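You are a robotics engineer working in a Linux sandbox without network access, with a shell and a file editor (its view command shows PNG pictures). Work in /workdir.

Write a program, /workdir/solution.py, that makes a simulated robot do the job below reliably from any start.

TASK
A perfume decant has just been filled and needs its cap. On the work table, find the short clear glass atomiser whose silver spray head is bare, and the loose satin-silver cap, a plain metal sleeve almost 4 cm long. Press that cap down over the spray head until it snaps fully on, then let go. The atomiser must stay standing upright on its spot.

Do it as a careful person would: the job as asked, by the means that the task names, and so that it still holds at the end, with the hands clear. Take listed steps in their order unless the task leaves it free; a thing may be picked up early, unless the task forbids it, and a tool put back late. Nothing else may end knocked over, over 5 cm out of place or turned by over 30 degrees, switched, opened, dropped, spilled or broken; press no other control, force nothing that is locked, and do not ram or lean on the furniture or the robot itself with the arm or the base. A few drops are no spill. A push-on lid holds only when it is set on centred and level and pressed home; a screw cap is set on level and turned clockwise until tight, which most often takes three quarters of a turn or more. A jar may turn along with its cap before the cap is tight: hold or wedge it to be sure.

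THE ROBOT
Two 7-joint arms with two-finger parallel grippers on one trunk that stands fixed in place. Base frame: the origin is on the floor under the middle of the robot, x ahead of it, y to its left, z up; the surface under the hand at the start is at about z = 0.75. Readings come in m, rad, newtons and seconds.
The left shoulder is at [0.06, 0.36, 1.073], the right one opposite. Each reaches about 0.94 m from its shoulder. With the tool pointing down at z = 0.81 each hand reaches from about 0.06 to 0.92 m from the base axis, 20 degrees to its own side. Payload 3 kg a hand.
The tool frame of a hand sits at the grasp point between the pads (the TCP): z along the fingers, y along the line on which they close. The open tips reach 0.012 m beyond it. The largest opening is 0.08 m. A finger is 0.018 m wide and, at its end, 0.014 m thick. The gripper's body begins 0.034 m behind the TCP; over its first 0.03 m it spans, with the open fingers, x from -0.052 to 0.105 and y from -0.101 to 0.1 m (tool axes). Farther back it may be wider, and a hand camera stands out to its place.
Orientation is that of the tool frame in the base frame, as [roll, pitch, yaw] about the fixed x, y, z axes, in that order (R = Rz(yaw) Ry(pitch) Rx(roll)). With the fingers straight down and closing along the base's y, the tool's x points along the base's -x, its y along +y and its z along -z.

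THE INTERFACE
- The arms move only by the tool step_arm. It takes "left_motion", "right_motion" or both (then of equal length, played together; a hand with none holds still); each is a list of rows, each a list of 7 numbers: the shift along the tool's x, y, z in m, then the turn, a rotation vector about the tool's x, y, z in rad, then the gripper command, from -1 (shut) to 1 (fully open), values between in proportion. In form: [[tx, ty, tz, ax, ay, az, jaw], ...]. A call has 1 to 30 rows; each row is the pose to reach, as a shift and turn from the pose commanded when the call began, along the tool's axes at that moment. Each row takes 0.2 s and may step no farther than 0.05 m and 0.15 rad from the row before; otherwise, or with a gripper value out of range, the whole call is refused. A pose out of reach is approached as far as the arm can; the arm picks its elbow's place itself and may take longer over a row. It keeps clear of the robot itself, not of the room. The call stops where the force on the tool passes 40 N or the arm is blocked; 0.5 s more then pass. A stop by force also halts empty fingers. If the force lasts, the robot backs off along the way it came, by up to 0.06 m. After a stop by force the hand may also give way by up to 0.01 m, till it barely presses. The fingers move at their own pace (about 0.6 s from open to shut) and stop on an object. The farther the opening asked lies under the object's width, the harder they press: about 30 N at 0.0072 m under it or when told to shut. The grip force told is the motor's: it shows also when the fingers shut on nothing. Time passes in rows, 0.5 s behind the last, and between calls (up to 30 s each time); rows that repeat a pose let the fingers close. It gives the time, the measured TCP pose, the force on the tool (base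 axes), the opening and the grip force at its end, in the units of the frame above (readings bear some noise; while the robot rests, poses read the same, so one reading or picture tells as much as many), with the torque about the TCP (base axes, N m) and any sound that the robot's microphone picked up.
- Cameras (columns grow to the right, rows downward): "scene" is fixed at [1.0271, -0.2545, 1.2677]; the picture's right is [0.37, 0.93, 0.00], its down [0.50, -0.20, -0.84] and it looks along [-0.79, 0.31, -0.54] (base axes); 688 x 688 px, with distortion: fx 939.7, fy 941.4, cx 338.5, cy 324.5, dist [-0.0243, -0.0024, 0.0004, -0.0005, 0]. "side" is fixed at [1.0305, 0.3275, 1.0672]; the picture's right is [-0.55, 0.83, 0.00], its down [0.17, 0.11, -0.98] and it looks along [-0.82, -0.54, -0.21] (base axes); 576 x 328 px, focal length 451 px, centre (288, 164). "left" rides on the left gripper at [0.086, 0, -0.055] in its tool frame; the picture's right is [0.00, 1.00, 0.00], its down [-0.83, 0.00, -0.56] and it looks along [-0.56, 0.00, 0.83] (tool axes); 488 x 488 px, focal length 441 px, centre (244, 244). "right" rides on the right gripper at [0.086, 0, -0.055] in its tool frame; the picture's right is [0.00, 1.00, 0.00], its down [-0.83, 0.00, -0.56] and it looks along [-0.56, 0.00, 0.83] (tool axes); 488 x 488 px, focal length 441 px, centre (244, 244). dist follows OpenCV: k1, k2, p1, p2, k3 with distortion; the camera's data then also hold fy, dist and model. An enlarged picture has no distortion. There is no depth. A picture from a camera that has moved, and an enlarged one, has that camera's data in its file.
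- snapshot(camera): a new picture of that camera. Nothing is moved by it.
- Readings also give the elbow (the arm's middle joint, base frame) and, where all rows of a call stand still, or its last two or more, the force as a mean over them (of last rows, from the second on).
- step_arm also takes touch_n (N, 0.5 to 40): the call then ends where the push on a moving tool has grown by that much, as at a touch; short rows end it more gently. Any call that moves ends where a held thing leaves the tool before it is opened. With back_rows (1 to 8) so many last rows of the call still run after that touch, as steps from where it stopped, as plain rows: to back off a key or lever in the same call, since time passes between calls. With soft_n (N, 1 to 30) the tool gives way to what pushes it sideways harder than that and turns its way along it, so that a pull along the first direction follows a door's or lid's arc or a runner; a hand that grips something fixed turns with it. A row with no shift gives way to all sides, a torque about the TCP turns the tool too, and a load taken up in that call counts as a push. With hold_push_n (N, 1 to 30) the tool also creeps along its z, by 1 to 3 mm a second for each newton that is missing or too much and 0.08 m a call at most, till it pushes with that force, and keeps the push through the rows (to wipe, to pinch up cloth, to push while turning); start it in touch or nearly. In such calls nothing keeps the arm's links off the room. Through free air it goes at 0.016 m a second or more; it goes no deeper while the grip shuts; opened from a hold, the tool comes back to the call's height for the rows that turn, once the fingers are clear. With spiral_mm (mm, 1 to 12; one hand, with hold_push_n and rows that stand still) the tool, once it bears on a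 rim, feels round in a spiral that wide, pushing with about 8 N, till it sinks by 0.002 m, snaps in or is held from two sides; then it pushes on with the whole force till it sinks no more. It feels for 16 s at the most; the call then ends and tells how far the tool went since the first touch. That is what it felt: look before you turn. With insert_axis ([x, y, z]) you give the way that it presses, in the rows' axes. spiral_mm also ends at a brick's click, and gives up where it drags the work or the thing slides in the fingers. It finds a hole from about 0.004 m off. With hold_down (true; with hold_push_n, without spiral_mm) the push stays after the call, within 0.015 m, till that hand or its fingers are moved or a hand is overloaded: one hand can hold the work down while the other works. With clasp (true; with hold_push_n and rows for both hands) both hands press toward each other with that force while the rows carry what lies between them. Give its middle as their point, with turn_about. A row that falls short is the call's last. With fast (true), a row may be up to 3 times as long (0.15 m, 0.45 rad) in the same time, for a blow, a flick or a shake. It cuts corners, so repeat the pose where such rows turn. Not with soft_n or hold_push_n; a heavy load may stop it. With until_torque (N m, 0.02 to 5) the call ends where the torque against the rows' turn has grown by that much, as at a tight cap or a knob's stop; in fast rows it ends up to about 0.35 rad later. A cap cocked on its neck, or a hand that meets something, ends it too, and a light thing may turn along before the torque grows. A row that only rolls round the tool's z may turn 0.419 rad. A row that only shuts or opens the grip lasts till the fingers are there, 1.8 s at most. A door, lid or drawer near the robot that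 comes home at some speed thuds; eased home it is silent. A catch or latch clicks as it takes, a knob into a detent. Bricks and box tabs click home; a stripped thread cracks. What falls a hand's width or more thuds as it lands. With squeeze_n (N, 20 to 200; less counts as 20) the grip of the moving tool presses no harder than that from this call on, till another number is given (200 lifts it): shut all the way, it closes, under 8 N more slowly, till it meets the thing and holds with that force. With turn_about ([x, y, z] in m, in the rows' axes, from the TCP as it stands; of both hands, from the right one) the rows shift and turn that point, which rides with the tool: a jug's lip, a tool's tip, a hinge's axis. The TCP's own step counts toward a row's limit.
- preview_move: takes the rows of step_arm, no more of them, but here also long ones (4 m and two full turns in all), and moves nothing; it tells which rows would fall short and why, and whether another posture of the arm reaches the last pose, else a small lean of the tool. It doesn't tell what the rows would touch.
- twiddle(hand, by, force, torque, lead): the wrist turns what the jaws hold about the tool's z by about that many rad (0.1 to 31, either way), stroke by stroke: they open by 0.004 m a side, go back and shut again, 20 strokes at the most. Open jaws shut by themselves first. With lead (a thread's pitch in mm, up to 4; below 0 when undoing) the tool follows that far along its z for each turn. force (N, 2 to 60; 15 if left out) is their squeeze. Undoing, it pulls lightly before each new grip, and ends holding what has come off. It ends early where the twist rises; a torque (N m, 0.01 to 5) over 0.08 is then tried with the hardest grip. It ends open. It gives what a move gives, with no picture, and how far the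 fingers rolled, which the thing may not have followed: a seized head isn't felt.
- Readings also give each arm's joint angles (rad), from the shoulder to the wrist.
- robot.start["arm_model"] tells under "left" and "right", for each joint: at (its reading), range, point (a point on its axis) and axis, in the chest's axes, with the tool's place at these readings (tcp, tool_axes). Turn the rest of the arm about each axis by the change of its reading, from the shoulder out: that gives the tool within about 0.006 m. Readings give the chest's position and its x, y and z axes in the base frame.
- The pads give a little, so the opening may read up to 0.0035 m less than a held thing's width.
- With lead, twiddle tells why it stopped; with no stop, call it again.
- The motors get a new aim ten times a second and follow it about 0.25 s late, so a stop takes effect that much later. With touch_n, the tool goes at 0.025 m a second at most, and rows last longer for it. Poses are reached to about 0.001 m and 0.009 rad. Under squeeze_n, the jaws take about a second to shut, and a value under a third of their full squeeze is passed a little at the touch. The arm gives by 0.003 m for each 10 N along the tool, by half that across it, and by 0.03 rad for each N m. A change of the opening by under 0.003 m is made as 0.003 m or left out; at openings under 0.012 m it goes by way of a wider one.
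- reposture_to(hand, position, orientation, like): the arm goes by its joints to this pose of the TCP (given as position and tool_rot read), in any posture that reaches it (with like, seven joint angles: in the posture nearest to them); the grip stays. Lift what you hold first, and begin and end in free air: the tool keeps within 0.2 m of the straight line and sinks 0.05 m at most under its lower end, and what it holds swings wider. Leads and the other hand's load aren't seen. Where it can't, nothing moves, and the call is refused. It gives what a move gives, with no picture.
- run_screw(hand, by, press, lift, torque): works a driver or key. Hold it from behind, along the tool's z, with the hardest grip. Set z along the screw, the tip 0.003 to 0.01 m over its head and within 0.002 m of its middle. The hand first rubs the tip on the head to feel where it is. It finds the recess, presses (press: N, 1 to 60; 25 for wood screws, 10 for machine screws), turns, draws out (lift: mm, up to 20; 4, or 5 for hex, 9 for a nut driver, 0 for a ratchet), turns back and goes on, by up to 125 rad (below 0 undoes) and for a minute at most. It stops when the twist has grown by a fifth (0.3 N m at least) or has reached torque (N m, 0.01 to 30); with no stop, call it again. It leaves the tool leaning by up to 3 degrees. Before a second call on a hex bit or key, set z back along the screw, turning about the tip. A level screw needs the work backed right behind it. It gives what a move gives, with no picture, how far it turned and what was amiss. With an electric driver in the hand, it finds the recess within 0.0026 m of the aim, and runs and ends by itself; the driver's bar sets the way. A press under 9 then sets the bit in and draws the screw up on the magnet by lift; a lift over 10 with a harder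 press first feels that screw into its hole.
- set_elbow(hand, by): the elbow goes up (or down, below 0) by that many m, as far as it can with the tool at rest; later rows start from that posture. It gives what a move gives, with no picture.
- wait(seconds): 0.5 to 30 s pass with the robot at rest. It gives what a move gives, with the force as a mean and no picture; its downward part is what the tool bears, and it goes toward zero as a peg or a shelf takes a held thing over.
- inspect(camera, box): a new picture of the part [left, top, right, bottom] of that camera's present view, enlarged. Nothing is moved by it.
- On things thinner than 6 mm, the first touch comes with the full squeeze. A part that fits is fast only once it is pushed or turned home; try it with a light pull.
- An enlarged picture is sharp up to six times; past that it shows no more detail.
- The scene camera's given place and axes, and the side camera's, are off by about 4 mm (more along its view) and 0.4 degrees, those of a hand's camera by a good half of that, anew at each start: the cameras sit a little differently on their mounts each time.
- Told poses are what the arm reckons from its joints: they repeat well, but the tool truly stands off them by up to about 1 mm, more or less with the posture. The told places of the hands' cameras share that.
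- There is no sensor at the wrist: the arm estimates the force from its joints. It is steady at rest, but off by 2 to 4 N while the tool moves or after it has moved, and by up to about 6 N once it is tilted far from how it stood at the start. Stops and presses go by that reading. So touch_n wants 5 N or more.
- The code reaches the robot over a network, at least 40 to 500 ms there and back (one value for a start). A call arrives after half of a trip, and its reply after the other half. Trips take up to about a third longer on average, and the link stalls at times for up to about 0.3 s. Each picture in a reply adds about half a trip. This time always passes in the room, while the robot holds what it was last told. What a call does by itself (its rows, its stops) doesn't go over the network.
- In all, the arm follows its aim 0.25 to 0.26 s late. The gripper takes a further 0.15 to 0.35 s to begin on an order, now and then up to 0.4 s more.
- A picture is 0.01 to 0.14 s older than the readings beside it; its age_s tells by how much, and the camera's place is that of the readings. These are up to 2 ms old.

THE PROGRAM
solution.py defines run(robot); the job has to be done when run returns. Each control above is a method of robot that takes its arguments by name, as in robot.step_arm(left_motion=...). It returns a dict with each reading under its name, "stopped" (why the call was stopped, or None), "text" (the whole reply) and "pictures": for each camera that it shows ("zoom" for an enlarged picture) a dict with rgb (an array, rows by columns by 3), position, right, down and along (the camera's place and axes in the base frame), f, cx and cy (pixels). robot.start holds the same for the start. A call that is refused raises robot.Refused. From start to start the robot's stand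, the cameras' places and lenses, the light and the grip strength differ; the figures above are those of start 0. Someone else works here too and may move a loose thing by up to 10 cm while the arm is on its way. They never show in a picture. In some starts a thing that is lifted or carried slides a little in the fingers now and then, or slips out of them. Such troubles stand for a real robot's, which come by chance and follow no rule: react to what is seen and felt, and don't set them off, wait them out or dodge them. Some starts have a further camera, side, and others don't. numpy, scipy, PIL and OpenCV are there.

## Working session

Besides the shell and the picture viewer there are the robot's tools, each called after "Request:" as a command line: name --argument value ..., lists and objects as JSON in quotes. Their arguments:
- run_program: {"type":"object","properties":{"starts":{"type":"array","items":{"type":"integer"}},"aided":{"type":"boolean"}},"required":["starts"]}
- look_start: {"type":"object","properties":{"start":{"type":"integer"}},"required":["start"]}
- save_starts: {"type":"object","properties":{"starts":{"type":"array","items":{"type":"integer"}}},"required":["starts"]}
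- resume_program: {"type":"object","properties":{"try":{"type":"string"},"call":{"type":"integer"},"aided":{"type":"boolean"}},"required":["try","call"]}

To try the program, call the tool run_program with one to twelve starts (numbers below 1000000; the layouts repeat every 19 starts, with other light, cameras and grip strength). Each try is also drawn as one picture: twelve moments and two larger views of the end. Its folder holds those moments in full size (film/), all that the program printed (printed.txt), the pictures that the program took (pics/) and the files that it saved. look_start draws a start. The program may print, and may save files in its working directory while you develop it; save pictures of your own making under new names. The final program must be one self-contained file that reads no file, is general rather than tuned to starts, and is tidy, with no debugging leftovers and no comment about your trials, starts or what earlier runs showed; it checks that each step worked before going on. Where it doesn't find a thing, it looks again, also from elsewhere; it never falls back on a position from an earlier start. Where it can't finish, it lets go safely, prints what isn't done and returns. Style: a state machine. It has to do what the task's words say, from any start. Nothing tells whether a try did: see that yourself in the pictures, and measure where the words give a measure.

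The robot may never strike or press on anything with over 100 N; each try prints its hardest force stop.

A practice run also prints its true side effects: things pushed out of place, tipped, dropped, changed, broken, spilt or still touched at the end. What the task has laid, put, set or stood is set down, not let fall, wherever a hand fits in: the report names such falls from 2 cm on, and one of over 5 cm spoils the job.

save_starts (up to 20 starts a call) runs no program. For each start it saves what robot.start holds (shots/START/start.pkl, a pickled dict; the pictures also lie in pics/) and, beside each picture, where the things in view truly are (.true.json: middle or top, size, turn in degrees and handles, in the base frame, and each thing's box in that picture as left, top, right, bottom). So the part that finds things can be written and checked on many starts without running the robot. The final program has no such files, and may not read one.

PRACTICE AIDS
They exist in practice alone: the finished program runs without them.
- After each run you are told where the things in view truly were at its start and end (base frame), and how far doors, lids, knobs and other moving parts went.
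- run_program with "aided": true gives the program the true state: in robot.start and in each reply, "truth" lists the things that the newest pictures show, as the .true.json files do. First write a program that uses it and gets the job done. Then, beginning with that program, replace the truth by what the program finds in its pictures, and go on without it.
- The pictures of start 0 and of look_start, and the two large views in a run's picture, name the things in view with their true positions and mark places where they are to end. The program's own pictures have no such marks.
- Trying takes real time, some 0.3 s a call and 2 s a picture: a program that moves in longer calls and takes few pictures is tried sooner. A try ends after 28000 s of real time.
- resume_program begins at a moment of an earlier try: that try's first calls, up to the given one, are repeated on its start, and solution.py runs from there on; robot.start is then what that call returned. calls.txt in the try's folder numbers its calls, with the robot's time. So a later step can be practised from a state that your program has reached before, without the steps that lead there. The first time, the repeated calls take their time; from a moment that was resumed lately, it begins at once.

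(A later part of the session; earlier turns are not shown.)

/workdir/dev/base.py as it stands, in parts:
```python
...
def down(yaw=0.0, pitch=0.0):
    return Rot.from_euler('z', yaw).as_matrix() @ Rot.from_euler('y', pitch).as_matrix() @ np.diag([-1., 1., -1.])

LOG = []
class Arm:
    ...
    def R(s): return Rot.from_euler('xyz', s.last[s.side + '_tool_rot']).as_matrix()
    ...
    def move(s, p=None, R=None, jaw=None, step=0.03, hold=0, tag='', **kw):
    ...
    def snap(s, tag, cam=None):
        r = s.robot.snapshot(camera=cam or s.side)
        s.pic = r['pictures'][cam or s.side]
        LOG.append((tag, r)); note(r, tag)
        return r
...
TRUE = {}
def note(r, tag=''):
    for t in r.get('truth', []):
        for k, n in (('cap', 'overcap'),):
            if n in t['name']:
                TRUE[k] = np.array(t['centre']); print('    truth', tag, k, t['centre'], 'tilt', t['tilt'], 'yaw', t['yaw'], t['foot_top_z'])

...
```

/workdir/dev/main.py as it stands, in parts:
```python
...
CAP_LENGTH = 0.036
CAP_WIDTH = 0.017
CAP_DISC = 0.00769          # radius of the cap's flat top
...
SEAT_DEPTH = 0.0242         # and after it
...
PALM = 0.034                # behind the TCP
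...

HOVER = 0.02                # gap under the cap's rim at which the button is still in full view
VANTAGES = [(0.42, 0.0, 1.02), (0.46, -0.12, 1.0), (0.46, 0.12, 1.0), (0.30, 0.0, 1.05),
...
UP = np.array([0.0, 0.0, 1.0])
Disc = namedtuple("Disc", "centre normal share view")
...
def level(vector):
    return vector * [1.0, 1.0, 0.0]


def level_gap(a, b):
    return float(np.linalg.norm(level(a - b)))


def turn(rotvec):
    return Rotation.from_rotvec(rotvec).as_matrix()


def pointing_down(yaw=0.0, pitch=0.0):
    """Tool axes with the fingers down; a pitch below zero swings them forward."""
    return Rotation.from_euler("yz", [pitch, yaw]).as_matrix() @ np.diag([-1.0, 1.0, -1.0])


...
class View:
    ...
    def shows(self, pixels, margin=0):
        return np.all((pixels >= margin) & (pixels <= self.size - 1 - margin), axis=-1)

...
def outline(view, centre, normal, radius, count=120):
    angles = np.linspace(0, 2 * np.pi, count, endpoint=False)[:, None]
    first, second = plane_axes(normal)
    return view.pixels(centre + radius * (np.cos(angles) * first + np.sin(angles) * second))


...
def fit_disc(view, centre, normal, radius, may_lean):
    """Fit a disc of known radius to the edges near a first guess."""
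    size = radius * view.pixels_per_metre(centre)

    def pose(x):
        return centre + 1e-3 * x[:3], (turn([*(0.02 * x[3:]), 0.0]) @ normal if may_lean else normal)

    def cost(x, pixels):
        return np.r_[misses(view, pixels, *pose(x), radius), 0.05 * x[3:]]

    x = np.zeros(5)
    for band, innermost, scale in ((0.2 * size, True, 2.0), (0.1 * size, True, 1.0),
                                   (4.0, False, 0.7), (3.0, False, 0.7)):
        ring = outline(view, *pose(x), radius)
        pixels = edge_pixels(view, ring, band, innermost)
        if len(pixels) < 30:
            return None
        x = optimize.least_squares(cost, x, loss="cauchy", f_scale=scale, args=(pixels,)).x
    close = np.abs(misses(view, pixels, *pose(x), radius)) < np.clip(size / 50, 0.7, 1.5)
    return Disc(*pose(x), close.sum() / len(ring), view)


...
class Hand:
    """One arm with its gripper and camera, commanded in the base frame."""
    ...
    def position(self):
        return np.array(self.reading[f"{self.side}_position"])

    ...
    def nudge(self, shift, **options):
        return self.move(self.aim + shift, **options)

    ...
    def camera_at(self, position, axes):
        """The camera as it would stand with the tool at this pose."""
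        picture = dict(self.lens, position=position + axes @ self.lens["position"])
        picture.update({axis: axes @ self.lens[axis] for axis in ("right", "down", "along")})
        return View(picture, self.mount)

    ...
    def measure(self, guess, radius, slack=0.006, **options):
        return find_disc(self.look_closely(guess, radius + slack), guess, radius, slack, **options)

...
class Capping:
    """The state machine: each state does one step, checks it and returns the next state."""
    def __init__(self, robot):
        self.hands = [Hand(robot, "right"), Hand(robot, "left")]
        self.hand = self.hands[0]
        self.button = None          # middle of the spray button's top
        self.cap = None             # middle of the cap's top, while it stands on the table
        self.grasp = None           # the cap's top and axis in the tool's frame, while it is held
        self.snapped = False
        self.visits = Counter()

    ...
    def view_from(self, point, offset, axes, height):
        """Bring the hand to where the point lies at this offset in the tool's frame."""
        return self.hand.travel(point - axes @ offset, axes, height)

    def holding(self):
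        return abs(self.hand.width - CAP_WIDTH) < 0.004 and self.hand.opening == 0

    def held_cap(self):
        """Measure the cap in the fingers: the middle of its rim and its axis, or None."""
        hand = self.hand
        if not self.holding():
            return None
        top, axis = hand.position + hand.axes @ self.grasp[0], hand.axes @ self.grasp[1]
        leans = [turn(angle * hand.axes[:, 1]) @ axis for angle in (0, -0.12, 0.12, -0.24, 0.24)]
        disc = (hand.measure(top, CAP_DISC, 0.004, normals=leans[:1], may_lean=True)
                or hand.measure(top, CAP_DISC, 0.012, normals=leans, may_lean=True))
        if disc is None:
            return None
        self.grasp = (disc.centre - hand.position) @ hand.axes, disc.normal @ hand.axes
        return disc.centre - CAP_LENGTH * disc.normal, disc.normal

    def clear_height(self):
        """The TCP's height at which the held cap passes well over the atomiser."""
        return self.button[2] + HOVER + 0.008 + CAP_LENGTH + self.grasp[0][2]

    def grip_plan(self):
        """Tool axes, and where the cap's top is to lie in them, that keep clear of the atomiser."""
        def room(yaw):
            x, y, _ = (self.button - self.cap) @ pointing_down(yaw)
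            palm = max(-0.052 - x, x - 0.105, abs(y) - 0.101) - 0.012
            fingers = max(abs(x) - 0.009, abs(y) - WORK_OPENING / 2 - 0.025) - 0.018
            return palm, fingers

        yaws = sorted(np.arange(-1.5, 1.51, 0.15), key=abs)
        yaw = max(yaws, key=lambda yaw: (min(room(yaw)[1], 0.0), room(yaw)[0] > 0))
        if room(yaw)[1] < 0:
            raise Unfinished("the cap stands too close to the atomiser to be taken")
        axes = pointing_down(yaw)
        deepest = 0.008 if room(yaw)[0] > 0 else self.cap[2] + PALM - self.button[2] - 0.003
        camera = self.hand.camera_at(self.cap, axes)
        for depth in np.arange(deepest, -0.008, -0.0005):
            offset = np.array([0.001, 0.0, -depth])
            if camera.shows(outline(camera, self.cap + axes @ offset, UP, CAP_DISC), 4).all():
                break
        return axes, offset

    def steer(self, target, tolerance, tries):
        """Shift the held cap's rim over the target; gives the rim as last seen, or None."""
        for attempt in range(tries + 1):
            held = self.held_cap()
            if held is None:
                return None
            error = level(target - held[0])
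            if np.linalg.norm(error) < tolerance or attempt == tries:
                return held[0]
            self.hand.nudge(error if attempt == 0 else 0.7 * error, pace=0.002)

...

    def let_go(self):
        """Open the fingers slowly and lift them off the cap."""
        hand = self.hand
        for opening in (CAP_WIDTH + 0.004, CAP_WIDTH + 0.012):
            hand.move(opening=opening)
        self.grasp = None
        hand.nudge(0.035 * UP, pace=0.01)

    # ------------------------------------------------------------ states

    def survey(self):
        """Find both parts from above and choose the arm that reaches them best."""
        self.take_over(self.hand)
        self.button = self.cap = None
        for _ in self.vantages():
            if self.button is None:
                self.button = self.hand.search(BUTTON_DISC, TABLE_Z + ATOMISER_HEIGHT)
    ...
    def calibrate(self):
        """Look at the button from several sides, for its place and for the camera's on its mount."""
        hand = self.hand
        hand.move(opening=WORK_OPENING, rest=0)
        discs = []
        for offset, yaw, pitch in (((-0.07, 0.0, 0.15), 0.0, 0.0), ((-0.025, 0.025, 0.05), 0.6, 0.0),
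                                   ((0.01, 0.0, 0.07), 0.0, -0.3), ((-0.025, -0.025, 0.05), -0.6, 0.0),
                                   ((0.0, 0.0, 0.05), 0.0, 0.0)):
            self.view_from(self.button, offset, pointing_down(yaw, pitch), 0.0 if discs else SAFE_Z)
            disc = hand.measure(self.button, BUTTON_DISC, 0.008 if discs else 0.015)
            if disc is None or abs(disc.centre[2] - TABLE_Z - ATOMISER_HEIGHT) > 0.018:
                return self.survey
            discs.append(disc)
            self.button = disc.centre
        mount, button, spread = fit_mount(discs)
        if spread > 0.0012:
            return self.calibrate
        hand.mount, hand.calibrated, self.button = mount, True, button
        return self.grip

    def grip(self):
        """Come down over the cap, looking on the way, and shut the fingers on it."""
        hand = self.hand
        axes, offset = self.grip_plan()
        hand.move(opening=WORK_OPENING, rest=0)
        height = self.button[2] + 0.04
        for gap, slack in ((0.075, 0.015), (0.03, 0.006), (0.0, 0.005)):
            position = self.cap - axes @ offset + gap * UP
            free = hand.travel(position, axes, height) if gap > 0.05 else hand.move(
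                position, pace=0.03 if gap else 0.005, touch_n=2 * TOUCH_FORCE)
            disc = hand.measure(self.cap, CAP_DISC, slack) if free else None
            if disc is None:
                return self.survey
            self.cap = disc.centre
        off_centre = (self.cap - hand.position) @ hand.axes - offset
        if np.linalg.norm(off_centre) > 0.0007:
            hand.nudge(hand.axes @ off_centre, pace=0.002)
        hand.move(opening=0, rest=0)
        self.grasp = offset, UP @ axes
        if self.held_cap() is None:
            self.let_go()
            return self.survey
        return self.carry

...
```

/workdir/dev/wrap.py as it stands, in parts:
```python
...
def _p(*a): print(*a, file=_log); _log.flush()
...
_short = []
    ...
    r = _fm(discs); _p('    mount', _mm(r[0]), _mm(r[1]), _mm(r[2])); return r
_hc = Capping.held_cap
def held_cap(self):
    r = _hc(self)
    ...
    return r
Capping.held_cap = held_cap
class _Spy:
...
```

```bash
cd /workdir; cat > dev/t6.py <<'E'
import builtins
_f = open('log.txt', 'w')
def print(*a): builtins.print(*a, file=_f); _f.flush()
def run(robot):
    note(robot.start)
    side = 'left'
    other = Arm(robot, 'right'); other.move([0.40, -0.36, 1.05], down(), step=0.04)
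    a = Arm(robot, side)
    cap = TRUE['cap'].copy(); home = cap.copy()
    rng = np.random.default_rng(int(abs(a.p[0]) * 1e4))
    J = lambda o: o / 0.04 - 1
    a.move([cap[0], cap[1], 0.95], down(), jaw=J(0.048), step=0.04)
    a.move([cap[0], cap[1], 0.785], step=0.03, hold=1)
    out = []
    for k in range(60):
        gentle = k < 30
        off = np.array([rng.uniform(-1, 1), rng.uniform(-1.2, 1.2), 0]) * 1e-3
        p = np.array([cap[0], cap[1], 0.786 - rng.uniform(0.003, 0.008)]) + off
        a.move(p, down(rng.uniform(-0.15, 0.15)), jaw=J(0.03 if gentle else 0.048), hold=1)
        if gentle:
            a.move(jaw=J(0.021)); a.move(jaw=J(0.016))
        a.move(jaw=-1); w = a.w; g = a.last[side + '_gripper_force']
        a.move(jaw=J(0.027), hold=1); a.snap('o'); LOG.clear()
        cap = TRUE['cap'].copy()
        d = (cap - a.p) @ a.R[:, 1]
        stuck = abs(d) > 0.003
        out.append(f"{'g' if gentle else 'F'}{w * 1e4:.0f}{'!' if stuck else ''}")
        if stuck: break
    builtins.print(g, ' '.join(out))
E
cat dev/base.py dev/t6.py > solution.py
```

```text
(no output)
```

Request:
run_program --starts '[9,8,3,6]' --aided true

```text
start 9: the program ran to its end; ended at 205 s after 195 calls; force stops 0; side effects: decant work overcap is still touched; picture: runs/017_start9/film.png
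truly, at the start (base frame, m): spray pump middle [0.62, -0.04, 0.787], turned 90.0 degrees; short silver-capped atomiser button middle [0.62, -0.04, 0.817], slid to -0.0 (shut 0.0, open 0.003); short silver-capped perfume atomiser middle [0.62, -0.04, 0.777], turned 90.0 degrees; toner cap middle [0.851, -0.214, 0.918], turned 178.0 degrees; long satin overcap middle [0.62, 0.1, 0.768], turned 90.0 degrees; test tube middle [0.853, 0.217, 0.832], turned 90.0 degrees; test tube middle [0.852, 0.192, 0.832], turned 90.0 degrees; test tube middle [0.85, 0.167, 0.832], turned 90.0 degrees; test tube middle [0.848, 0.142, 0.832], turned 90.0 degrees; square sample cap middle [0.881, 0.19, 0.842], turned 86.0 degrees; test tube middle [0.846, 0.117, 0.832], turned 90.0 degrees; toner bottle middle [0.851, -0.214, 0.835], turned 178.0 degrees; wide sample cap middle [0.877, 0.14, 0.82], turned 90.0 degrees; test tube rack middle [0.863, 0.154, 0.786], turned 86.0 degrees; flacon cap middle [0.829, -0.129, 0.764], turned 93.0 degrees; gold-capped sample vial middle [0.877, 0.14, 0.787], turned 90.0 degrees
truly, at the end (base frame, m): spray pump middle [0.62, -0.04, 0.787], turned 90.0 degrees; long satin overcap middle [0.619, 0.108, 0.768], turned 97.0 degrees; short silver-capped perfume atomiser middle [0.62, -0.04, 0.777], turned 90.0 degrees; short silver-capped atomiser button middle [0.62, -0.04, 0.817], slid to -0.0 (shut 0.0, open 0.003); test tube middle [0.846, 0.117, 0.832], turned 90.0 degrees; test tube middle [0.848, 0.142, 0.832], turned 90.0 degrees; test tube middle [0.85, 0.167, 0.832], turned 90.0 degrees; test tube rack middle [0.863, 0.154, 0.786], turned 86.0 degrees; test tube middle [0.852, 0.192, 0.832], turned 90.0 degrees; wide sample cap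 middle [0.877, 0.14, 0.82], turned 90.0 degrees; test tube middle [0.853, 0.217, 0.832], turned 90.0 degrees; dropper bottle middle [0.896, 0.049, 0.785], turned 125.0 degrees; square sample cap middle [0.881, 0.19, 0.842], turned 86.0 degrees; dropper cap middle [0.896, 0.049, 0.806], turned 125.0 degrees; dropper bottle middle [0.916, 0.084, 0.783], turned 120.0 degrees; dropper cap middle [0.916, 0.084, 0.804], turned 120.0 degrees
truly, parts that move: short silver-capped atomiser button slides from 0 (shut) to 3 (open) mm: -0 at the start, -0 to -0 on the way, -0 at the end
24.0 g163 g163 g163 g166 g163 g163 g163 g163 g163 g166 g163 g163 g163 g163 g163 g163 g163 g163 g163 g163 g163 g163 g163 g166 g163 g163 g163 g163 g163 g163 F163 F163 F159!

start 8: the program ran to its end; ended at 76 s after 75 calls; force stops 0; side effects: decant work overcap is still touched; picture: runs/017_start8/film.png
truly, at the start (base frame, m): spray pump middle [0.62, -0.09, 0.787], turned 90.0 degrees; long satin overcap middle [0.62, 0.05, 0.768], turned 90.0 degrees; short silver-capped atomiser button middle [0.62, -0.09, 0.817], slid to -0.0 (shut 0.0, open 0.003); short silver-capped perfume atomiser middle [0.62, -0.09, 0.777], turned 90.0 degrees; toner cap middle [0.851, -0.264, 0.918], turned 178.0 degrees; test tube middle [0.853, 0.167, 0.832], turned 90.0 degrees; white wiping cloth middle [0.725, 0.42, 0.754], its own corners [[0.788, 0.364, 0.754], [0.77, 0.492, 0.754], [0.661, 0.477, 0.754], [0.679, 0.348, 0.755]], 100% lying open; test tube middle [0.852, 0.142, 0.832], turned 90.0 degrees; test tube middle [0.85, 0.117, 0.832], turned 90.0 degrees; large storage basket middle [0.726, 0.482, 0.83], turned 89.0 degrees; test tube middle [0.848, 0.092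, 0.832], turned 90.0 degrees; test tube middle [0.846, 0.067, 0.832], turned 90.0 degrees; lettered box lid middle [0.722, -0.504, 0.778], turned 91.0 degrees; toner bottle middle [0.851, -0.264, 0.835], turned 178.0 degrees; test tube rack middle [0.863, 0.104, 0.786], turned 86.0 degrees; flat gift box middle [0.722, -0.504, 0.77], turned 91.0 degrees
truly, at the end (base frame, m): spray pump middle [0.62, -0.09, 0.787], turned 90.0 degrees; long satin overcap middle [0.621, 0.07, 0.768], turned 98.0 degrees; short silver-capped perfume atomiser middle [0.62, -0.09, 0.777], turned 90.0 degrees; short silver-capped atomiser button middle [0.62, -0.09, 0.817], slid to -0.0 (shut 0.0, open 0.003); test tube middle [0.846, 0.067, 0.832], turned 90.0 degrees; test tube rack middle [0.863, 0.104, 0.786], turned 86.0 degrees; black perfume flacon middle [0.886, -0.077, 0.764], turned 84.0 degrees; flacon cap middle [0.829, -0.179, 0.764], turned 93.0 degrees; green perfume flacon middle [0.881, -0.176, 0.764], turned 93.0 degrees; silver button middle [0.943, -0.121, 0.756], slid to -0.0 (shut 0.0, open 0.003); long spray pump middle [0.974, -0.082, 0.756], turned -39.0 degrees; long spray pump middle [0.967, -0.11, 0.756], turned 134.0 degrees; toner bottle middle [0.851, -0.264, 0.835], turned 178.0 degrees; silver button middle [1.001, -0.109, 0.756], slid to -0.0 (shut 0.0, open 0.003); toner cap middle [0.851, -0.264, 0.918], turned 178.0 degrees; gold overcap middle [1.005, -0.124, 0.763], turned 140.0 degrees
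truly, parts that move: short silver-capped atomiser button slides from 0 (shut) to 3 (open) mm: -0 at the start, -0 to -0 on the way, -0 at the end; silver button slides from 0 (shut) to 3 (open) mm: -0 at the start, -0 to -0 on the way, -0 at the end
35.2 g161 g159 g162 g159 g159 g161 g159 g162 g159 g159 g161 g159!

start 3: the program ran to its end; ended at 77 s after 69 calls; force stops 0; side effects: decant work overcap is still touched; picture: runs/017_start3/film.png
truly, at the start (base frame, m): spray pump middle [0.57, -0.09, 0.787], turned 90.0 degrees; test tube middle [0.803, 0.167, 0.832], turned 90.0 degrees; test tube middle [0.802, 0.142, 0.832], turned 90.0 degrees; test tube middle [0.8, 0.117, 0.832], turned 90.0 degrees; test tube middle [0.798, 0.092, 0.832], turned 90.0 degrees; square sample cap middle [0.832, 0.165, 0.838], turned 98.0 degrees; short silver-capped atomiser button middle [0.57, -0.09, 0.817], slid to -0.0 (shut 0.0, open 0.003); square sample cap middle [0.831, 0.14, 0.842], turned 86.0 degrees; test tube middle [0.796, 0.067, 0.832], turned 90.0 degrees; long satin overcap middle [0.57, 0.05, 0.768], turned 90.0 degrees; wide sample cap middle [0.827, 0.09, 0.82], turned 90.0 degrees; short silver-capped perfume atomiser middle [0.57, -0.09, 0.777], turned 90.0 degrees; red-capped sample vial middle [0.832, 0.165, 0.796], turned 98.0 degrees; yellow-capped sample vial middle [0.831, 0.14, 0.798], turned 86.0 degrees; test tube rack middle [0.813, 0.104, 0.786], turned 86.0 degrees; gold-capped sample vial middle [0.827, 0.09, 0.787], turned 90.0 degrees
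truly, at the end (base frame, m): spray pump middle [0.57, -0.09, 0.787], turned 90.0 degrees; long satin overcap middle [0.57, 0.055, 0.769], turned 93.0 degrees; short silver-capped perfume atomiser middle [0.57, -0.09, 0.777], turned 90.0 degrees; short silver-capped atomiser button middle [0.57, -0.09, 0.817], slid to -0.0 (shut 0.0, open 0.003); test tube middle [0.796, 0.067, 0.832], turned 90.0 degrees; test tube middle [0.798, 0.092, 0.832], turned 90.0 degrees; flacon cap middle [0.783, -0.071, 0.764], turned 84.0 degrees; test tube middle [0.8, 0.117, 0.832], turned 90.0 degrees; test tube rack middle [0.813, 0.104, 0.786], turned 86.0 degrees; test tube middle [0.802, 0.142, 0.832], turned 90.0 degrees; wide sample cap middle [0.827, 0.09, 0.82], turned 90.0 degrees; test tube middle [0.803, 0.167, 0.832], turned 90.0 degrees; yellow-capped sample vial middle [0.831, 0.14, 0.798], turned 86.0 degrees; dropper bottle middle [0.847, 0.0, 0.785], turned 125.0 degrees; square sample cap middle [0.831, 0.14, 0.842], turned 86.0 degrees; dropper cap middle [0.847, 0.0, 0.806], turned 125.0 degrees
truly, parts that move: short silver-capped atomiser button slides from 0 (shut) to 3 (open) mm: -0 at the start, -0 to -0 on the way, -0 at the end
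29.1 g163 g162 g163 g162 g161 g161 g162 g162 g163 g162 g161!

start 6: the program ran to its end; ended at 54 s after 45 calls; force stops 0; side effects: decant work overcap is still touched; picture: runs/017_start6/film.png
truly, at the start (base frame, m): spray pump middle [0.52, -0.09, 0.787], turned 90.0 degrees; toner cap middle [0.751, -0.264, 0.918], turned 178.0 degrees; long satin overcap middle [0.52, 0.05, 0.768], turned 90.0 degrees; toner bottle middle [0.751, -0.264, 0.835], turned 178.0 degrees; lettered box lid middle [0.622, -0.504, 0.778], turned 91.0 degrees; short silver-capped atomiser button middle [0.52, -0.09, 0.817], slid to -0.0 (shut 0.0, open 0.003); test tube middle [0.753, 0.167, 0.832], turned 90.0 degrees; test tube middle [0.752, 0.142, 0.832], turned 90.0 degrees; test tube middle [0.75, 0.117, 0.832], turned 90.0 degrees; flat gift box middle [0.622, -0.504, 0.77], turned 91.0 degrees; test tube middle [0.748, 0.092, 0.832], turned 90.0 degrees; test tube middle [0.746, 0.067, 0.832], turned 90.0 degrees; square sample cap middle [0.781, 0.14, 0.842], turned 86.0 degrees; square sample cap middle [0.782, 0.165, 0.838], turned 98.0 degrees; short silver-capped perfume atomiser middle [0.52, -0.09, 0.777], turned 90.0 degrees; wide sample cap middle [0.777, 0.09, 0.82], turned 90.0 degrees
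truly, at the end (base frame, m): spray pump middle [0.52, -0.09, 0.787], turned 90.0 degrees; long satin overcap middle [0.52, 0.036, 0.769], turned 89.0 degrees; short silver-capped perfume atomiser middle [0.52, -0.09, 0.777], turned 90.0 degrees; short silver-capped atomiser button middle [0.52, -0.09, 0.817], slid to -0.0 (shut 0.0, open 0.003); test tube middle [0.746, 0.067, 0.832], turned 90.0 degrees; flacon cap middle [0.733, -0.071, 0.764], turned 84.0 degrees; test tube middle [0.748, 0.092, 0.832], turned 90.0 degrees; test tube middle [0.75, 0.117, 0.832], turned 90.0 degrees; test tube rack middle [0.763, 0.104, 0.786], turned 86.0 degrees; test tube middle [0.752, 0.142, 0.832], turned 90.0 degrees; wide sample cap middle [0.777, 0.09, 0.82], turned 90.0 degrees; test tube middle [0.753, 0.167, 0.832], turned 90.0 degrees; yellow-capped sample vial middle [0.781, 0.14, 0.798], turned 86.0 degrees; dropper cap middle [0.797, 0.0, 0.806], turned 125.0 degrees; square sample cap middle [0.781, 0.14, 0.842], turned 86.0 degrees; square sample cap middle [0.782, 0.165, 0.838], turned 98.0 degrees
truly, parts that move: short silver-capped atomiser button slides from 0 (shut) to 3 (open) mm: -0 at the start, -0 to -0 on the way, -0 at the end
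44.0 g159 g159 g159 g159 g159 g159 g162!
```

```bash
cd /workdir; python3 - <<'E'
s = open('dev/main.py').read()
s = s.replace('''    return Disc(*pose(x), close.sum() / len(ring), view)
''', '''    return Disc(*pose(x), close.sum() / max(view.shows(ring, 6).sum(), 0.6 * len(ring)), view)
''')
s = s.replace('''HOVER = 0.02 ''', '''PLAY = 0.004                # gap between each finger and the cap once it is let go
HOVER = 0.02 ''')
s = s.replace('''        self.snapped = False
        self.visits''', '''        self.rest_push = 0.0        # the force reading before the cap bears on anything
        self.snapped = False
        self.visits''')
old = s[s.index('    def held_cap(self):'):s.index('    def clear_height')]
new = '''    def sight_cap(self):
        """Measure the cap between the fingers: the middle of its rim and its axis, or None."""
        hand = self.hand
        top, axis = hand.position + hand.axes @ self.grasp[0], hand.axes @ self.grasp[1]
        leans = [turn(angle * hand.axes[:, 1]) @ axis for angle in (0, -0.12, 0.12, -0.24, 0.24)]
        disc = (hand.measure(top, CAP_DISC, 0.005, normals=leans[:1], may_lean=True)
                or hand.measure(top, CAP_DISC, 0.012, normals=leans, may_lean=True))
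        if disc is None:
            return None
        self.grasp = (disc.centre - hand.position) @ hand.axes, disc.normal @ hand.axes
        return disc.centre - CAP_LENGTH * disc.normal, disc.normal

    def held_cap(self):
        return self.sight_cap() if self.holding() else None

'''
s = s.replace(old, new)
s = s.replace("UP, CAP_DISC), 4).all()", "UP, CAP_DISC), 14).all()")
old = s[s.index('    def let_go(self):'):s.index('    # ------------------------------------------------------------ states')]
new = '''    def peel(self, side):
        """Bear down lightly and tilt the finger on this side off the cap, as tape is peeled."""
        hand = self.hand
        across = side * hand.aim_axes[:, 1]
        hand.nudge(-PLAY * across, pace=0.002)
        start, axes = hand.aim, hand.aim_axes
        pad = start + hand.opening / 2 * across
        hand.nudge(-0.003 * UP, pace=0.001)
        for angle in np.arange(0.05, 0.36, 0.05):
            if hand.position[2] - hand.aim[2] < 0.001:
                break
            tilt = turn(angle * np.cross(across, UP))
            hand.move(pad + tilt @ (start - pad) - 0.003 * UP, tilt @ axes, pace=0.001)
        hand.move(start, axes, pace=0.001)
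        if self.sight_cap():
            hand.nudge(self.grasp[0][1] * axes[:, 1], pace=0.001)

    def let_go(self):
        """Open the fingers, see that the cap doesn't go along with one of them, and lift them."""
        hand = self.hand
        hand.move(opening=CAP_WIDTH + 2 * PLAY)
        for _ in range(5):
            if self.sight_cap() is None or abs(self.grasp[0][1]) < 0.6 * PLAY:
                break
            self.peel(np.sign(self.grasp[0][1]))
        self.grasp = None
        hand.move(opening=CAP_WIDTH + 4 * PLAY)
        hand.nudge(0.035 * UP, pace=0.01)

'''
s = s.replace(old, new)
s = s.replace('''        hand.move(opening=0, rest=0)
        self.grasp = offset''', '''        hand.move(opening=CAP_WIDTH + PLAY, rest=0)
        hand.move(opening=0, rest=0)
        self.grasp = offset''')
open('dev/main.py', 'w').write(s)
w = open('dev/wrap.py').read()
w = w.replace("_hc = Capping.held_cap\ndef held_cap(self):", "_hc = Capping.sight_cap\ndef held_cap(self):").replace("Capping.held_cap = held_cap", """Capping.sight_cap = held_cap
_pl = Capping.peel
def _peel(self, side):
    _p('  -- peel', side); _short.append('PEEL'); return _pl(self, side)
Capping.peel = _peel""")
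open('dev/wrap.py', 'w').write(w)
E
cat > dev/t7.py <<'E'

def _loop(self):
    hand = self.hand
    rng = np.random.default_rng(int(hand.position[0] * 1e5))
    res = []
    for k in range(36):
        sq = 20 if k < 14 else 200
        top = self.button + (CAP_LENGTH - SEAT_DEPTH) * UP
        axes = pointing_down(rng.uniform(-0.2, 0.2))
        off = np.array([0.001, rng.uniform(-5e-4, 5e-4), -0.0045])
        hand.move(top - axes @ off, axes, pace=0.01)
        hand.move(opening=CAP_WIDTH + PLAY, rest=0)
        hand.move(opening=0, rest=0, squeeze_n=sq)
        self.grasp = off, UP @ axes
        n = len(_short); g = hand.reading[hand.side + '_gripper_force']
        self.let_go()
        peels = _short[n:].count('PEEL'); del _short[n:]
        self.view_from(top, (0.0, 0.0, 0.05), pointing_down(), 0.0)
        disc = hand.measure(top, CAP_DISC, 0.014, may_lean=True); del _pics[:]
        if disc is None: res.append('LOST'); break
        res.append(f"{g:.0f}" + (f"P{peels}:{level_gap(disc.centre, top) * 1e3:.0f}" if peels else ''))
        self.button = level(disc.centre) + self.button[2] * UP
    print(' '.join(res))
    hand.nudge(0.05 * UP)
_loop.__name__ = 'finish'
Capping.finish = _loop
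E
cat dev/main.py dev/wrap.py dev/t7.py > solution.py
```

```text
(no output)
```

Request:
run_program --starts '[6,8,3,2]' --aided true

```text
start 6: the program ran to its end; ended at 527 s after 421 calls; force stops 0; side effects: none; picture: runs/018_start6/film.png
truly, at the start (base frame, m): spray pump middle [0.52, -0.09, 0.787], turned 90.0 degrees; toner cap middle [0.751, -0.264, 0.918], turned 178.0 degrees; long satin overcap middle [0.52, 0.05, 0.768], turned 90.0 degrees; toner bottle middle [0.751, -0.264, 0.835], turned 178.0 degrees; lettered box lid middle [0.622, -0.504, 0.778], turned 91.0 degrees; short silver-capped atomiser button middle [0.52, -0.09, 0.817], slid to -0.0 (shut 0.0, open 0.003); test tube middle [0.753, 0.167, 0.832], turned 90.0 degrees; test tube middle [0.752, 0.142, 0.832], turned 90.0 degrees; test tube middle [0.75, 0.117, 0.832], turned 90.0 degrees; flat gift box middle [0.622, -0.504, 0.77], turned 91.0 degrees; test tube middle [0.748, 0.092, 0.832], turned 90.0 degrees; test tube middle [0.746, 0.067, 0.832], turned 90.0 degrees; square sample cap middle [0.781, 0.14, 0.842], turned 86.0 degrees; square sample cap middle [0.782, 0.165, 0.838], turned 98.0 degrees; short silver-capped perfume atomiser middle [0.52, -0.09, 0.777], turned 90.0 degrees; wide sample cap middle [0.777, 0.09, 0.82], turned 90.0 degrees
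truly, at the end (base frame, m): spray pump middle [0.522, -0.09, 0.787], turned 90.0 degrees; long satin overcap middle [0.522, -0.09, 0.816], turned 90.0 degrees; short silver-capped atomiser button middle [0.522, -0.09, 0.817], slid to -0.0 (shut 0.0, open 0.003); short silver-capped perfume atomiser middle [0.522, -0.09, 0.777], turned 90.0 degrees; flacon cap middle [0.733, -0.071, 0.764], turned 84.0 degrees; flacon cap middle [0.729, -0.179, 0.764], turned 93.0 degrees; toner cap middle [0.751, -0.264, 0.918], turned 178.0 degrees; test tube middle [0.746, 0.067, 0.832], turned 90.0 degrees; toner bottle middle [0.751, -0.264, 0.835], turned 178.0 degrees; test tube middle [0.748, 0.092, 0.832], turned 90.0 degrees; dropper cap middle [0.797, 0.0, 0.806], turned 125.0 degrees; black perfume flacon middle [0.786, -0.077, 0.764], turned 84.0 degrees; test tube middle [0.75, 0.117, 0.832], turned 90.0 degrees; green perfume flacon middle [0.781, -0.176, 0.764], turned 93.0 degrees; dropper bottle middle [0.797, 0.0, 0.785], turned 125.0 degrees; wide sample cap middle [0.777, 0.09, 0.82], turned 90.0 degrees
truly, parts that move: short silver-capped atomiser button slides from 0 (shut) to 3 (open) mm: -0 at the start, -0 to -0 on the way, -0 at the end
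17 18 18 18 17 18 17 17 17 18 17 17 18 18 44 44 43 44 44 44 44 44 44 44 44 44 44 44 44 43 44 44 44 44 44 43
survey calibrate grip carry align lower | press heard: snap check

start 8: the program ran to its end; ended at 463 s after 436 calls; force stops 0; side effects: none; picture: runs/018_start8/film.png
truly, at the start (base frame, m): spray pump middle [0.62, -0.09, 0.787], turned 90.0 degrees; long satin overcap middle [0.62, 0.05, 0.768], turned 90.0 degrees; short silver-capped atomiser button middle [0.62, -0.09, 0.817], slid to -0.0 (shut 0.0, open 0.003); short silver-capped perfume atomiser middle [0.62, -0.09, 0.777], turned 90.0 degrees; toner cap middle [0.851, -0.264, 0.918], turned 178.0 degrees; test tube middle [0.853, 0.167, 0.832], turned 90.0 degrees; white wiping cloth middle [0.725, 0.42, 0.754], its own corners [[0.788, 0.364, 0.754], [0.77, 0.492, 0.754], [0.661, 0.477, 0.754], [0.679, 0.348, 0.755]], 100% lying open; test tube middle [0.852, 0.142, 0.832], turned 90.0 degrees; test tube middle [0.85, 0.117, 0.832], turned 90.0 degrees; large storage basket middle [0.726, 0.482, 0.83], turned 89.0 degrees; test tube middle [0.848, 0.092, 0.832], turned 90.0 degrees; test tube middle [0.846, 0.067, 0.832], turned 90.0 degrees; lettered box lid middle [0.722, -0.504, 0.778], turned 91.0 degrees; toner bottle middle [0.851, -0.264, 0.835], turned 178.0 degrees; test tube rack middle [0.863, 0.104, 0.786], turned 86.0 degrees; flat gift box middle [0.722, -0.504, 0.77], turned 91.0 degrees
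truly, at the end (base frame, m): spray pump middle [0.62, -0.088, 0.787], turned 90.0 degrees; long satin overcap middle [0.62, -0.088, 0.816], turned 90.0 degrees; short silver-capped atomiser button middle [0.62, -0.088, 0.817], slid to -0.0 (shut 0.0, open 0.003); short silver-capped perfume atomiser middle [0.62, -0.088, 0.777], turned 90.0 degrees; flacon cap middle [0.833, -0.071, 0.764], turned 84.0 degrees; toner cap middle [0.851, -0.264, 0.918], turned 178.0 degrees; test tube middle [0.846, 0.067, 0.832], turned 90.0 degrees; test tube middle [0.848, 0.092, 0.832], turned 90.0 degrees; toner bottle middle [0.851, -0.264, 0.835], turned 178.0 degrees; dropper cap middle [0.897, 0.0, 0.806], turned 125.0 degrees; black perfume flacon middle [0.886, -0.077, 0.764], turned 84.0 degrees; test tube middle [0.85, 0.117, 0.832], turned 90.0 degrees; green perfume flacon middle [0.881, -0.176, 0.764], turned 93.0 degrees; dropper bottle middle [0.897, 0.0, 0.785], turned 125.0 degrees; wide sample cap middle [0.877, 0.09, 0.82], turned 90.0 degrees; white-capped sample tube middle [0.883, -0.239, 0.781], turned 90.0 degrees
truly, parts that move: short silver-capped atomiser button slides from 0 (shut) to 3 (open) mm: -0 at the start, -0 to -0 on the way, -0 at the end
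18 18 18 18 19 18 18 18 18 18 18 18 18 19 38 38 38 38 38 39 38 38 38 38 38 38 38 38 38 38 38 38 38 38 38 38
survey calibrate calibrate grip carry align lower | press heard: snap check

start 3: the program ran to its end; ended at 542 s after 469 calls; force stops 0; side effects: none; picture: runs/018_start3/film.png
truly, at the start (base frame, m): spray pump middle [0.57, -0.09, 0.787], turned 90.0 degrees; test tube middle [0.803, 0.167, 0.832], turned 90.0 degrees; test tube middle [0.802, 0.142, 0.832], turned 90.0 degrees; test tube middle [0.8, 0.117, 0.832], turned 90.0 degrees; test tube middle [0.798, 0.092, 0.832], turned 90.0 degrees; square sample cap middle [0.832, 0.165, 0.838], turned 98.0 degrees; short silver-capped atomiser button middle [0.57, -0.09, 0.817], slid to -0.0 (shut 0.0, open 0.003); square sample cap middle [0.831, 0.14, 0.842], turned 86.0 degrees; test tube middle [0.796, 0.067, 0.832], turned 90.0 degrees; long satin overcap middle [0.57, 0.05, 0.768], turned 90.0 degrees; wide sample cap middle [0.827, 0.09, 0.82], turned 90.0 degrees; short silver-capped perfume atomiser middle [0.57, -0.09, 0.777], turned 90.0 degrees; red-capped sample vial middle [0.832, 0.165, 0.796], turned 98.0 degrees; yellow-capped sample vial middle [0.831, 0.14, 0.798], turned 86.0 degrees; test tube rack middle [0.813, 0.104, 0.786], turned 86.0 degrees; gold-capped sample vial middle [0.827, 0.09, 0.787], turned 90.0 degrees
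truly, at the end (base frame, m): spray pump middle [0.571, -0.088, 0.787], turned 89.0 degrees; long satin overcap middle [0.571, -0.088, 0.816], turned 89.0 degrees; short silver-capped atomiser button middle [0.571, -0.088, 0.817], slid to -0.0 (shut 0.0, open 0.003); short silver-capped perfume atomiser middle [0.571, -0.088, 0.777], turned 89.0 degrees; flacon cap middle [0.783, -0.071, 0.764], turned 84.0 degrees; flacon cap middle [0.779, -0.179, 0.764], turned 93.0 degrees; toner cap middle [0.801, -0.264, 0.918], turned 178.0 degrees; test tube middle [0.796, 0.067, 0.832], turned 90.0 degrees; test tube middle [0.798, 0.092, 0.832], turned 90.0 degrees; toner bottle middle [0.801, -0.264, 0.835], turned 178.0 degrees; dropper cap middle [0.847, 0.0, 0.806], turned 125.0 degrees; black perfume flacon middle [0.836, -0.077, 0.764], turned 84.0 degrees; sample cap middle [0.833, -0.239, 0.815], turned 90.0 degrees; test tube middle [0.8, 0.117, 0.832], turned 90.0 degrees; green perfume flacon middle [0.831, -0.176, 0.764], turned 93.0 degrees; dropper bottle middle [0.847, 0.0, 0.785], turned 125.0 degrees
truly, parts that move: short silver-capped atomiser button slides from 0 (shut) to 3 (open) mm: -0 at the start, -0 to -0 on the way, -0 at the end
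18 18 18 18 18 18 18 18 17 18 18 18 18 18 30 30 30 30 30 30 30 30 30 30 29 30 30 30 30 30 30 31 30 30 30 30
survey calibrate calibrate calibrate calibrate grip carry align lower | press heard: snap check

start 2: the program ran to its end; ended at 642 s after 430 calls; force stops 0; side effects: none; picture: runs/018_start2/film.png
truly, at the start (base frame, m): spray pump middle [0.52, -0.09, 0.787], turned 90.0 degrees; short silver-capped atomiser button middle [0.52, -0.09, 0.817], slid to -0.0 (shut 0.0, open 0.003); short silver-capped perfume atomiser middle [0.52, -0.09, 0.777], turned 90.0 degrees; long satin overcap middle [0.52, 0.05, 0.768], turned 90.0 degrees; test tube middle [0.753, 0.167, 0.832], turned 90.0 degrees; toner cap middle [0.751, -0.264, 0.918], turned 178.0 degrees; test tube middle [0.752, 0.142, 0.832], turned 90.0 degrees; test tube middle [0.75, 0.117, 0.832], turned 90.0 degrees; test tube middle [0.748, 0.092, 0.832], turned 90.0 degrees; square sample cap middle [0.782, 0.165, 0.838], turned 98.0 degrees; square sample cap middle [0.781, 0.14, 0.842], turned 86.0 degrees; test tube middle [0.746, 0.067, 0.832], turned 90.0 degrees; toner bottle middle [0.751, -0.264, 0.835], turned 178.0 degrees; lettered box lid middle [0.622, -0.504, 0.778], turned 91.0 degrees; large storage basket middle [0.626, 0.482, 0.83], turned 89.0 degrees; wide sample cap middle [0.777, 0.09, 0.82], turned 90.0 degrees
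truly, at the end (base frame, m): spray pump middle [0.519, -0.09, 0.787], turned 90.0 degrees; long satin overcap middle [0.519, -0.09, 0.816], turned 90.0 degrees; short silver-capped atomiser button middle [0.519, -0.09, 0.817], slid to -0.0 (shut 0.0, open 0.003); short silver-capped perfume atomiser middle [0.519, -0.09, 0.777], turned 90.0 degrees; flacon cap middle [0.733, -0.071, 0.764], turned 84.0 degrees; flacon cap middle [0.729, -0.179, 0.764], turned 93.0 degrees; toner cap middle [0.751, -0.264, 0.918], turned 178.0 degrees; test tube middle [0.746, 0.067, 0.832], turned 90.0 degrees; toner bottle middle [0.751, -0.264, 0.835], turned 178.0 degrees; test tube middle [0.748, 0.092, 0.832], turned 90.0 degrees; dropper cap middle [0.797, 0.0, 0.806], turned 125.0 degrees; black perfume flacon middle [0.786, -0.077, 0.764], turned 84.0 degrees; sample cap middle [0.783, -0.239, 0.815], turned 90.0 degrees; test tube middle [0.75, 0.117, 0.832], turned 90.0 degrees; green perfume flacon middle [0.781, -0.176, 0.764], turned 93.0 degrees; dropper bottle middle [0.797, 0.0, 0.785], turned 125.0 degrees
truly, parts that move: short silver-capped atomiser button slides from 0 (shut) to 3 (open) mm: -0 at the start, -0 to -0 on the way, -0 at the end
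19 19 19 18 19 20 18 20 19 19 19 19 19 19 32 32 32 31 32 32 31 32 33 32 32 32 32 32 32 32 32 32 32 32 32 32
survey calibrate grip carry align lower | press heard: snap check
```

```bash
cd /workdir; for s in 9 8 3 6; do tail -7 runs/017_start$s/log.txt | cut -c1-150; echo; done; grep mount runs/018_start*/log.txt
```

```text
199.0  left p [0.6198 0.1018 0.7807] err_mm [ 0.3037  0.486  -0.4163] F [ 0.3 -0.6  0.6] w 0.0163 23.7 
200.4  left p [0.6197 0.1018 0.7807] err_mm [ 0.2037  0.486  -0.4163] F [ 0.3 -0.7  0.6] w 0.0274 0.0 
    truth o cap [0.619, 0.102, 0.768] tilt 0 yaw 96.0 [0.75, 0.786]
201.7  left p [0.6196 0.103  0.7792] err_mm [-0.0585 -0.0524 -0.2966] F [ 1.  -0.2  0.4] w 0.0485 0.1 
203.6  left p [0.6195 0.103  0.7792] err_mm [-0.1585 -0.0524 -0.2966] F [0.9 0.  0.5] w 0.0159 24.0 
204.9  left p [0.6195 0.103  0.7791] err_mm [-0.1585 -0.0524 -0.3966] F [ 0.9 -0.1  0.4] w 0.027 0.1 
    truth o cap [0.619, 0.108, 0.768] tilt 1 yaw 97.0 [0.75, 0.786]

    truth o cap [0.621, 0.063, 0.768] tilt 0 yaw 97.0 [0.75, 0.786]
71.3  left p [0.6212 0.0638 0.7784] err_mm [-0.135   0.1135 -0.1147] F [ 0.4  0.4 -0.1] w 0.0301 0.0 
72.4  left p [0.6212 0.0638 0.7784] err_mm [-0.135   0.1135 -0.1147] F [ 0.4  0.4 -0.1] w 0.0211 0.0 
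73.7  left p [0.6212 0.0639 0.7784] err_mm [-0.135   0.2135 -0.1147] F [ 0.4  0.4 -0.2] w 0.0159 35.3 ['stopped in row 1 (left hand): the held thing l
74.4  left p [0.6212 0.0639 0.7784] err_mm [0. 0. 0.] F [ 0.4  0.4 -0.1] w 0.0159 35.2 
75.8  left p [0.6212 0.0639 0.7784] err_mm [0. 0. 0.] F [ 0.4  0.4 -0.2] w 0.0269 0.0 
    truth o cap [0.621, 0.07, 0.768] tilt 1 yaw 98.0 [0.75, 0.786]

    truth o cap [0.57, 0.049, 0.768] tilt 0 yaw 93.0 [0.75, 0.786]
72.6  left p [0.5705 0.0498 0.7785] err_mm [ 0.3731 -0.2536 -0.3845] F [ 1.2 -0.7  0.4] w 0.0301 0.1 
73.7  left p [0.5705 0.0498 0.7786] err_mm [ 0.3731 -0.2536 -0.2845] F [ 1.2 -0.7  0.5] w 0.0211 0.0 
74.7  left p [0.5705 0.0498 0.7785] err_mm [ 0.3731 -0.2536 -0.3845] F [ 1.2 -0.7  0.4] w 0.0165 0.9 
75.6  left p [0.5705 0.0498 0.7784] err_mm [ 0.3731 -0.2536 -0.4845] F [ 1.2 -0.7  0.6] w 0.0161 29.1 
77.1  left p [0.5705 0.0499 0.7788] err_mm [ 0.3731 -0.1536 -0.0845] F [ 1.1 -0.7  0.4] w 0.0271 0.0 
    truth o cap [0.57, 0.055, 0.769] tilt 1 yaw 93.0 [0.75, 0.787]

    truth o cap [0.52, 0.041, 0.768] tilt 0 yaw 90.0 [0.75, 0.786]
48.5  left p [0.5204 0.0412 0.7789] err_mm [-0.0171 -0.1688 -0.0752] F [ 0.3 -4.2  3.1] w 0.03 0.0 
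49.9  left p [0.5204 0.0412 0.7789] err_mm [-0.0171 -0.1688 -0.0752] F [ 0.2 -4.1  3.3] w 0.021 0.1 
51.2  left p [0.5204 0.0412 0.7789] err_mm [-0.0171 -0.1688 -0.0752] F [ 0.2 -4.3  3.2] w 0.0165 17.0 
52.4  left p [0.5204 0.0412 0.7788] err_mm [-0.0171 -0.1688 -0.1752] F [ 0.2 -4.2  3.2] w 0.0162 44.0 
53.9  left p [0.5204 0.0412 0.7788] err_mm [-0.0171 -0.1688 -0.1752] F [ 0.2 -4.3  3.1] w 0.027 0.1 
    truth o cap [0.52, 0.035, 0.769] tilt 4 yaw 89.0 [0.75, 0.787]

runs/018_start2/log.txt:    mount [ 1.87 -0.09  1.76  0.87 -1.28 -0.53] [521.46 -89.1  822.16] 0.8734139489284559
runs/018_start3/log.txt:    mount [ 0.69 -1.68 -2.64  0.17 -0.13  3.34] [571.03 -90.51 822.28] 1.2656516813624483
runs/018_start3/log.txt:    mount [ 0.25 -2.12 -1.99  0.29  2.33  1.96] [570.88 -90.61 821.26] 1.3475378318098905
runs/018_start3/log.txt:    mount [-0.02 -2.3  -2.47 -0.72  2.59 -0.09] [570.73 -90.75 821.83] 1.2136748366140098
runs/018_start3/log.txt:    mount [-0.07 -1.81 -2.91 -2.53  1.98  0.8 ] [570.91 -91.04 822.87] 1.1800521332345784
runs/018_start6/log.txt:    mount [ 0.52 -0.54  1.32 -2.62  0.17  2.12] [519.32 -90.05 821.83] 0.9827806020770042
runs/018_start8/log.txt:    mount [-1.14  1.25 -2.59 -3.46  0.22 -1.82] [618.71 -89.23 822.33] 1.360564498893903
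runs/018_start8/log.txt:    mount [-0.77  1.5  -2.54 -1.5  -1.7  -5.57] [618.72 -89.41 821.6 ] 0.9737579988396725
```

```bash
cd /workdir; python3 - <<'E'
import pickle, sys, numpy as np
sys.path.insert(0,'dev'); import main as m
class R: pass
for s in range(19):
    r=R(); r.start=pickle.load(open(f'shots/{s}/start.pkl','rb'))
    out=[]
    for side in ('left','right'):
        h=m.Hand(r,side); ax=m.pointing_down(); cam=h.camera_at(np.zeros(3),ax)
        px=m.outline(cam, ax@np.array([0.001,0,-0.0045]), m.UP, m.CAP_DISC)
        out.append(f"f{cam.focal:.0f} size{cam.size} margin {cam.size[1]-1-px[:,1].max():.0f} lens{h.lens['position'].round(3)}")
    print(s,*out)
E
```

```text
0 f441 size[488 488] margin 20 lens[ 0.085  0.    -0.055] f441 size[488 488] margin 15 lens[ 0.086  0.001 -0.054]
1 f441 size[488 488] margin 20 lens[ 0.085 -0.    -0.056] f441 size[488 488] margin 15 lens[ 0.085 -0.    -0.054]
2 f441 size[488 488] margin 21 lens[ 0.086 -0.    -0.056] f441 size[488 488] margin 17 lens[ 0.085 -0.001 -0.055]
3 f441 size[488 488] margin 18 lens[ 0.086 -0.    -0.055] f441 size[488 488] margin 14 lens[ 0.086 -0.001 -0.054]
4 f441 size[488 488] margin 20 lens[ 0.086  0.001 -0.056] f441 size[488 488] margin 13 lens[ 0.086 -0.    -0.054]
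5 f441 size[488 488] margin 19 lens[ 0.085  0.    -0.055] f441 size[488 488] margin 16 lens[ 0.086  0.001 -0.055]
6 f441 size[488 488] margin 20 lens[ 0.085  0.    -0.055] f441 size[488 488] margin 13 lens[ 0.086  0.    -0.054]
7 f441 size[488 488] margin 19 lens[ 0.086 -0.    -0.056] f441 size[488 488] margin 15 lens[ 0.085 -0.001 -0.054]
8 f441 size[488 488] margin 19 lens[ 0.086  0.001 -0.055] f441 size[488 488] margin 13 lens[ 0.087 -0.    -0.054]
9 f441 size[488 488] margin 20 lens[ 0.085 -0.    -0.055] f441 size[488 488] margin 16 lens[ 0.085  0.001 -0.054]
10 f441 size[488 488] margin 18 lens[ 0.086  0.    -0.055] f441 size[488 488] margin 14 lens[ 0.086 -0.001 -0.054]
11 f441 size[488 488] margin 21 lens[ 0.085 -0.    -0.056] f441 size[488 488] margin 18 lens[ 0.085 -0.    -0.055]
12 f441 size[488 488] margin 18 lens[ 0.086  0.    -0.055] f441 size[488 488] margin 13 lens[ 0.086 -0.001 -0.054]
13 f441 size[488 488] margin 20 lens[ 0.086 -0.    -0.056] f441 size[488 488] margin 17 lens[ 0.085  0.    -0.055]
14 f441 size[488 488] margin 21 lens[ 0.086 -0.    -0.056] f441 size[488 488] margin 17 lens[ 0.085 -0.    -0.054]
15 f441 size[488 488] margin 20 lens[ 0.085  0.    -0.055] f441 size[488 488] margin 13 lens[ 0.086  0.001 -0.054]
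16 f441 size[488 488] margin 20 lens[ 0.085  0.    -0.055] f441 size[488 488] margin 16 lens[ 0.085  0.001 -0.054]
17 f441 size[488 488] margin 22 lens[ 0.085 -0.    -0.056] f441 size[488 488] margin 15 lens[ 0.085  0.001 -0.054]
18 f441 size[488 488] margin 20 lens[ 0.085  0.    -0.055] f441 size[488 488] margin 14 lens[ 0.086  0.    -0.054]
```

```bash
cd /workdir; python3 - <<'E'
s = open('dev/main.py').read()
old = s[s.index('        axes = pointing_down(yaw)\n        deepest'):s.index('    def steer')]
new = '''        depth = GRIP_DEPTH if room(yaw)[0] > 0 else self.cap[2] + PALM - self.button[2] - 0.003
        return pointing_down(yaw), np.array([0.001, 0.0, -depth])

'''
s = s.replace(old, new)
s = s.replace('''PLAY = 0.004 ''', '''GRIP_DEPTH = 0.0045         # of the cap's top behind the TCP: in view, and between the pads' notches
PLAY = 0.004 ''')
s = s.replace("if spread > 0.0012:", "if spread > 0.0025:")
open('dev/main.py', 'w').write(s)
t = open('dev/t7.py').read()
t = t.replace("range(36)", "range(16)").replace("sq = 20 if k < 14 else 200", "sq = 200").replace("-0.0045])", "-rng.uniform(0.0065, 0.008)])").replace('f"{g:.0f}"', 'f"{(0.834 - z) * 1e3:.1f}"').replace("n = len(_short);", "z = hand.position[2]; n = len(_short);")
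open('dev/t7.py', 'w').write(t)
E
cat dev/main.py dev/wrap.py dev/t7.py > solution.py
```

```text
(no output)
```

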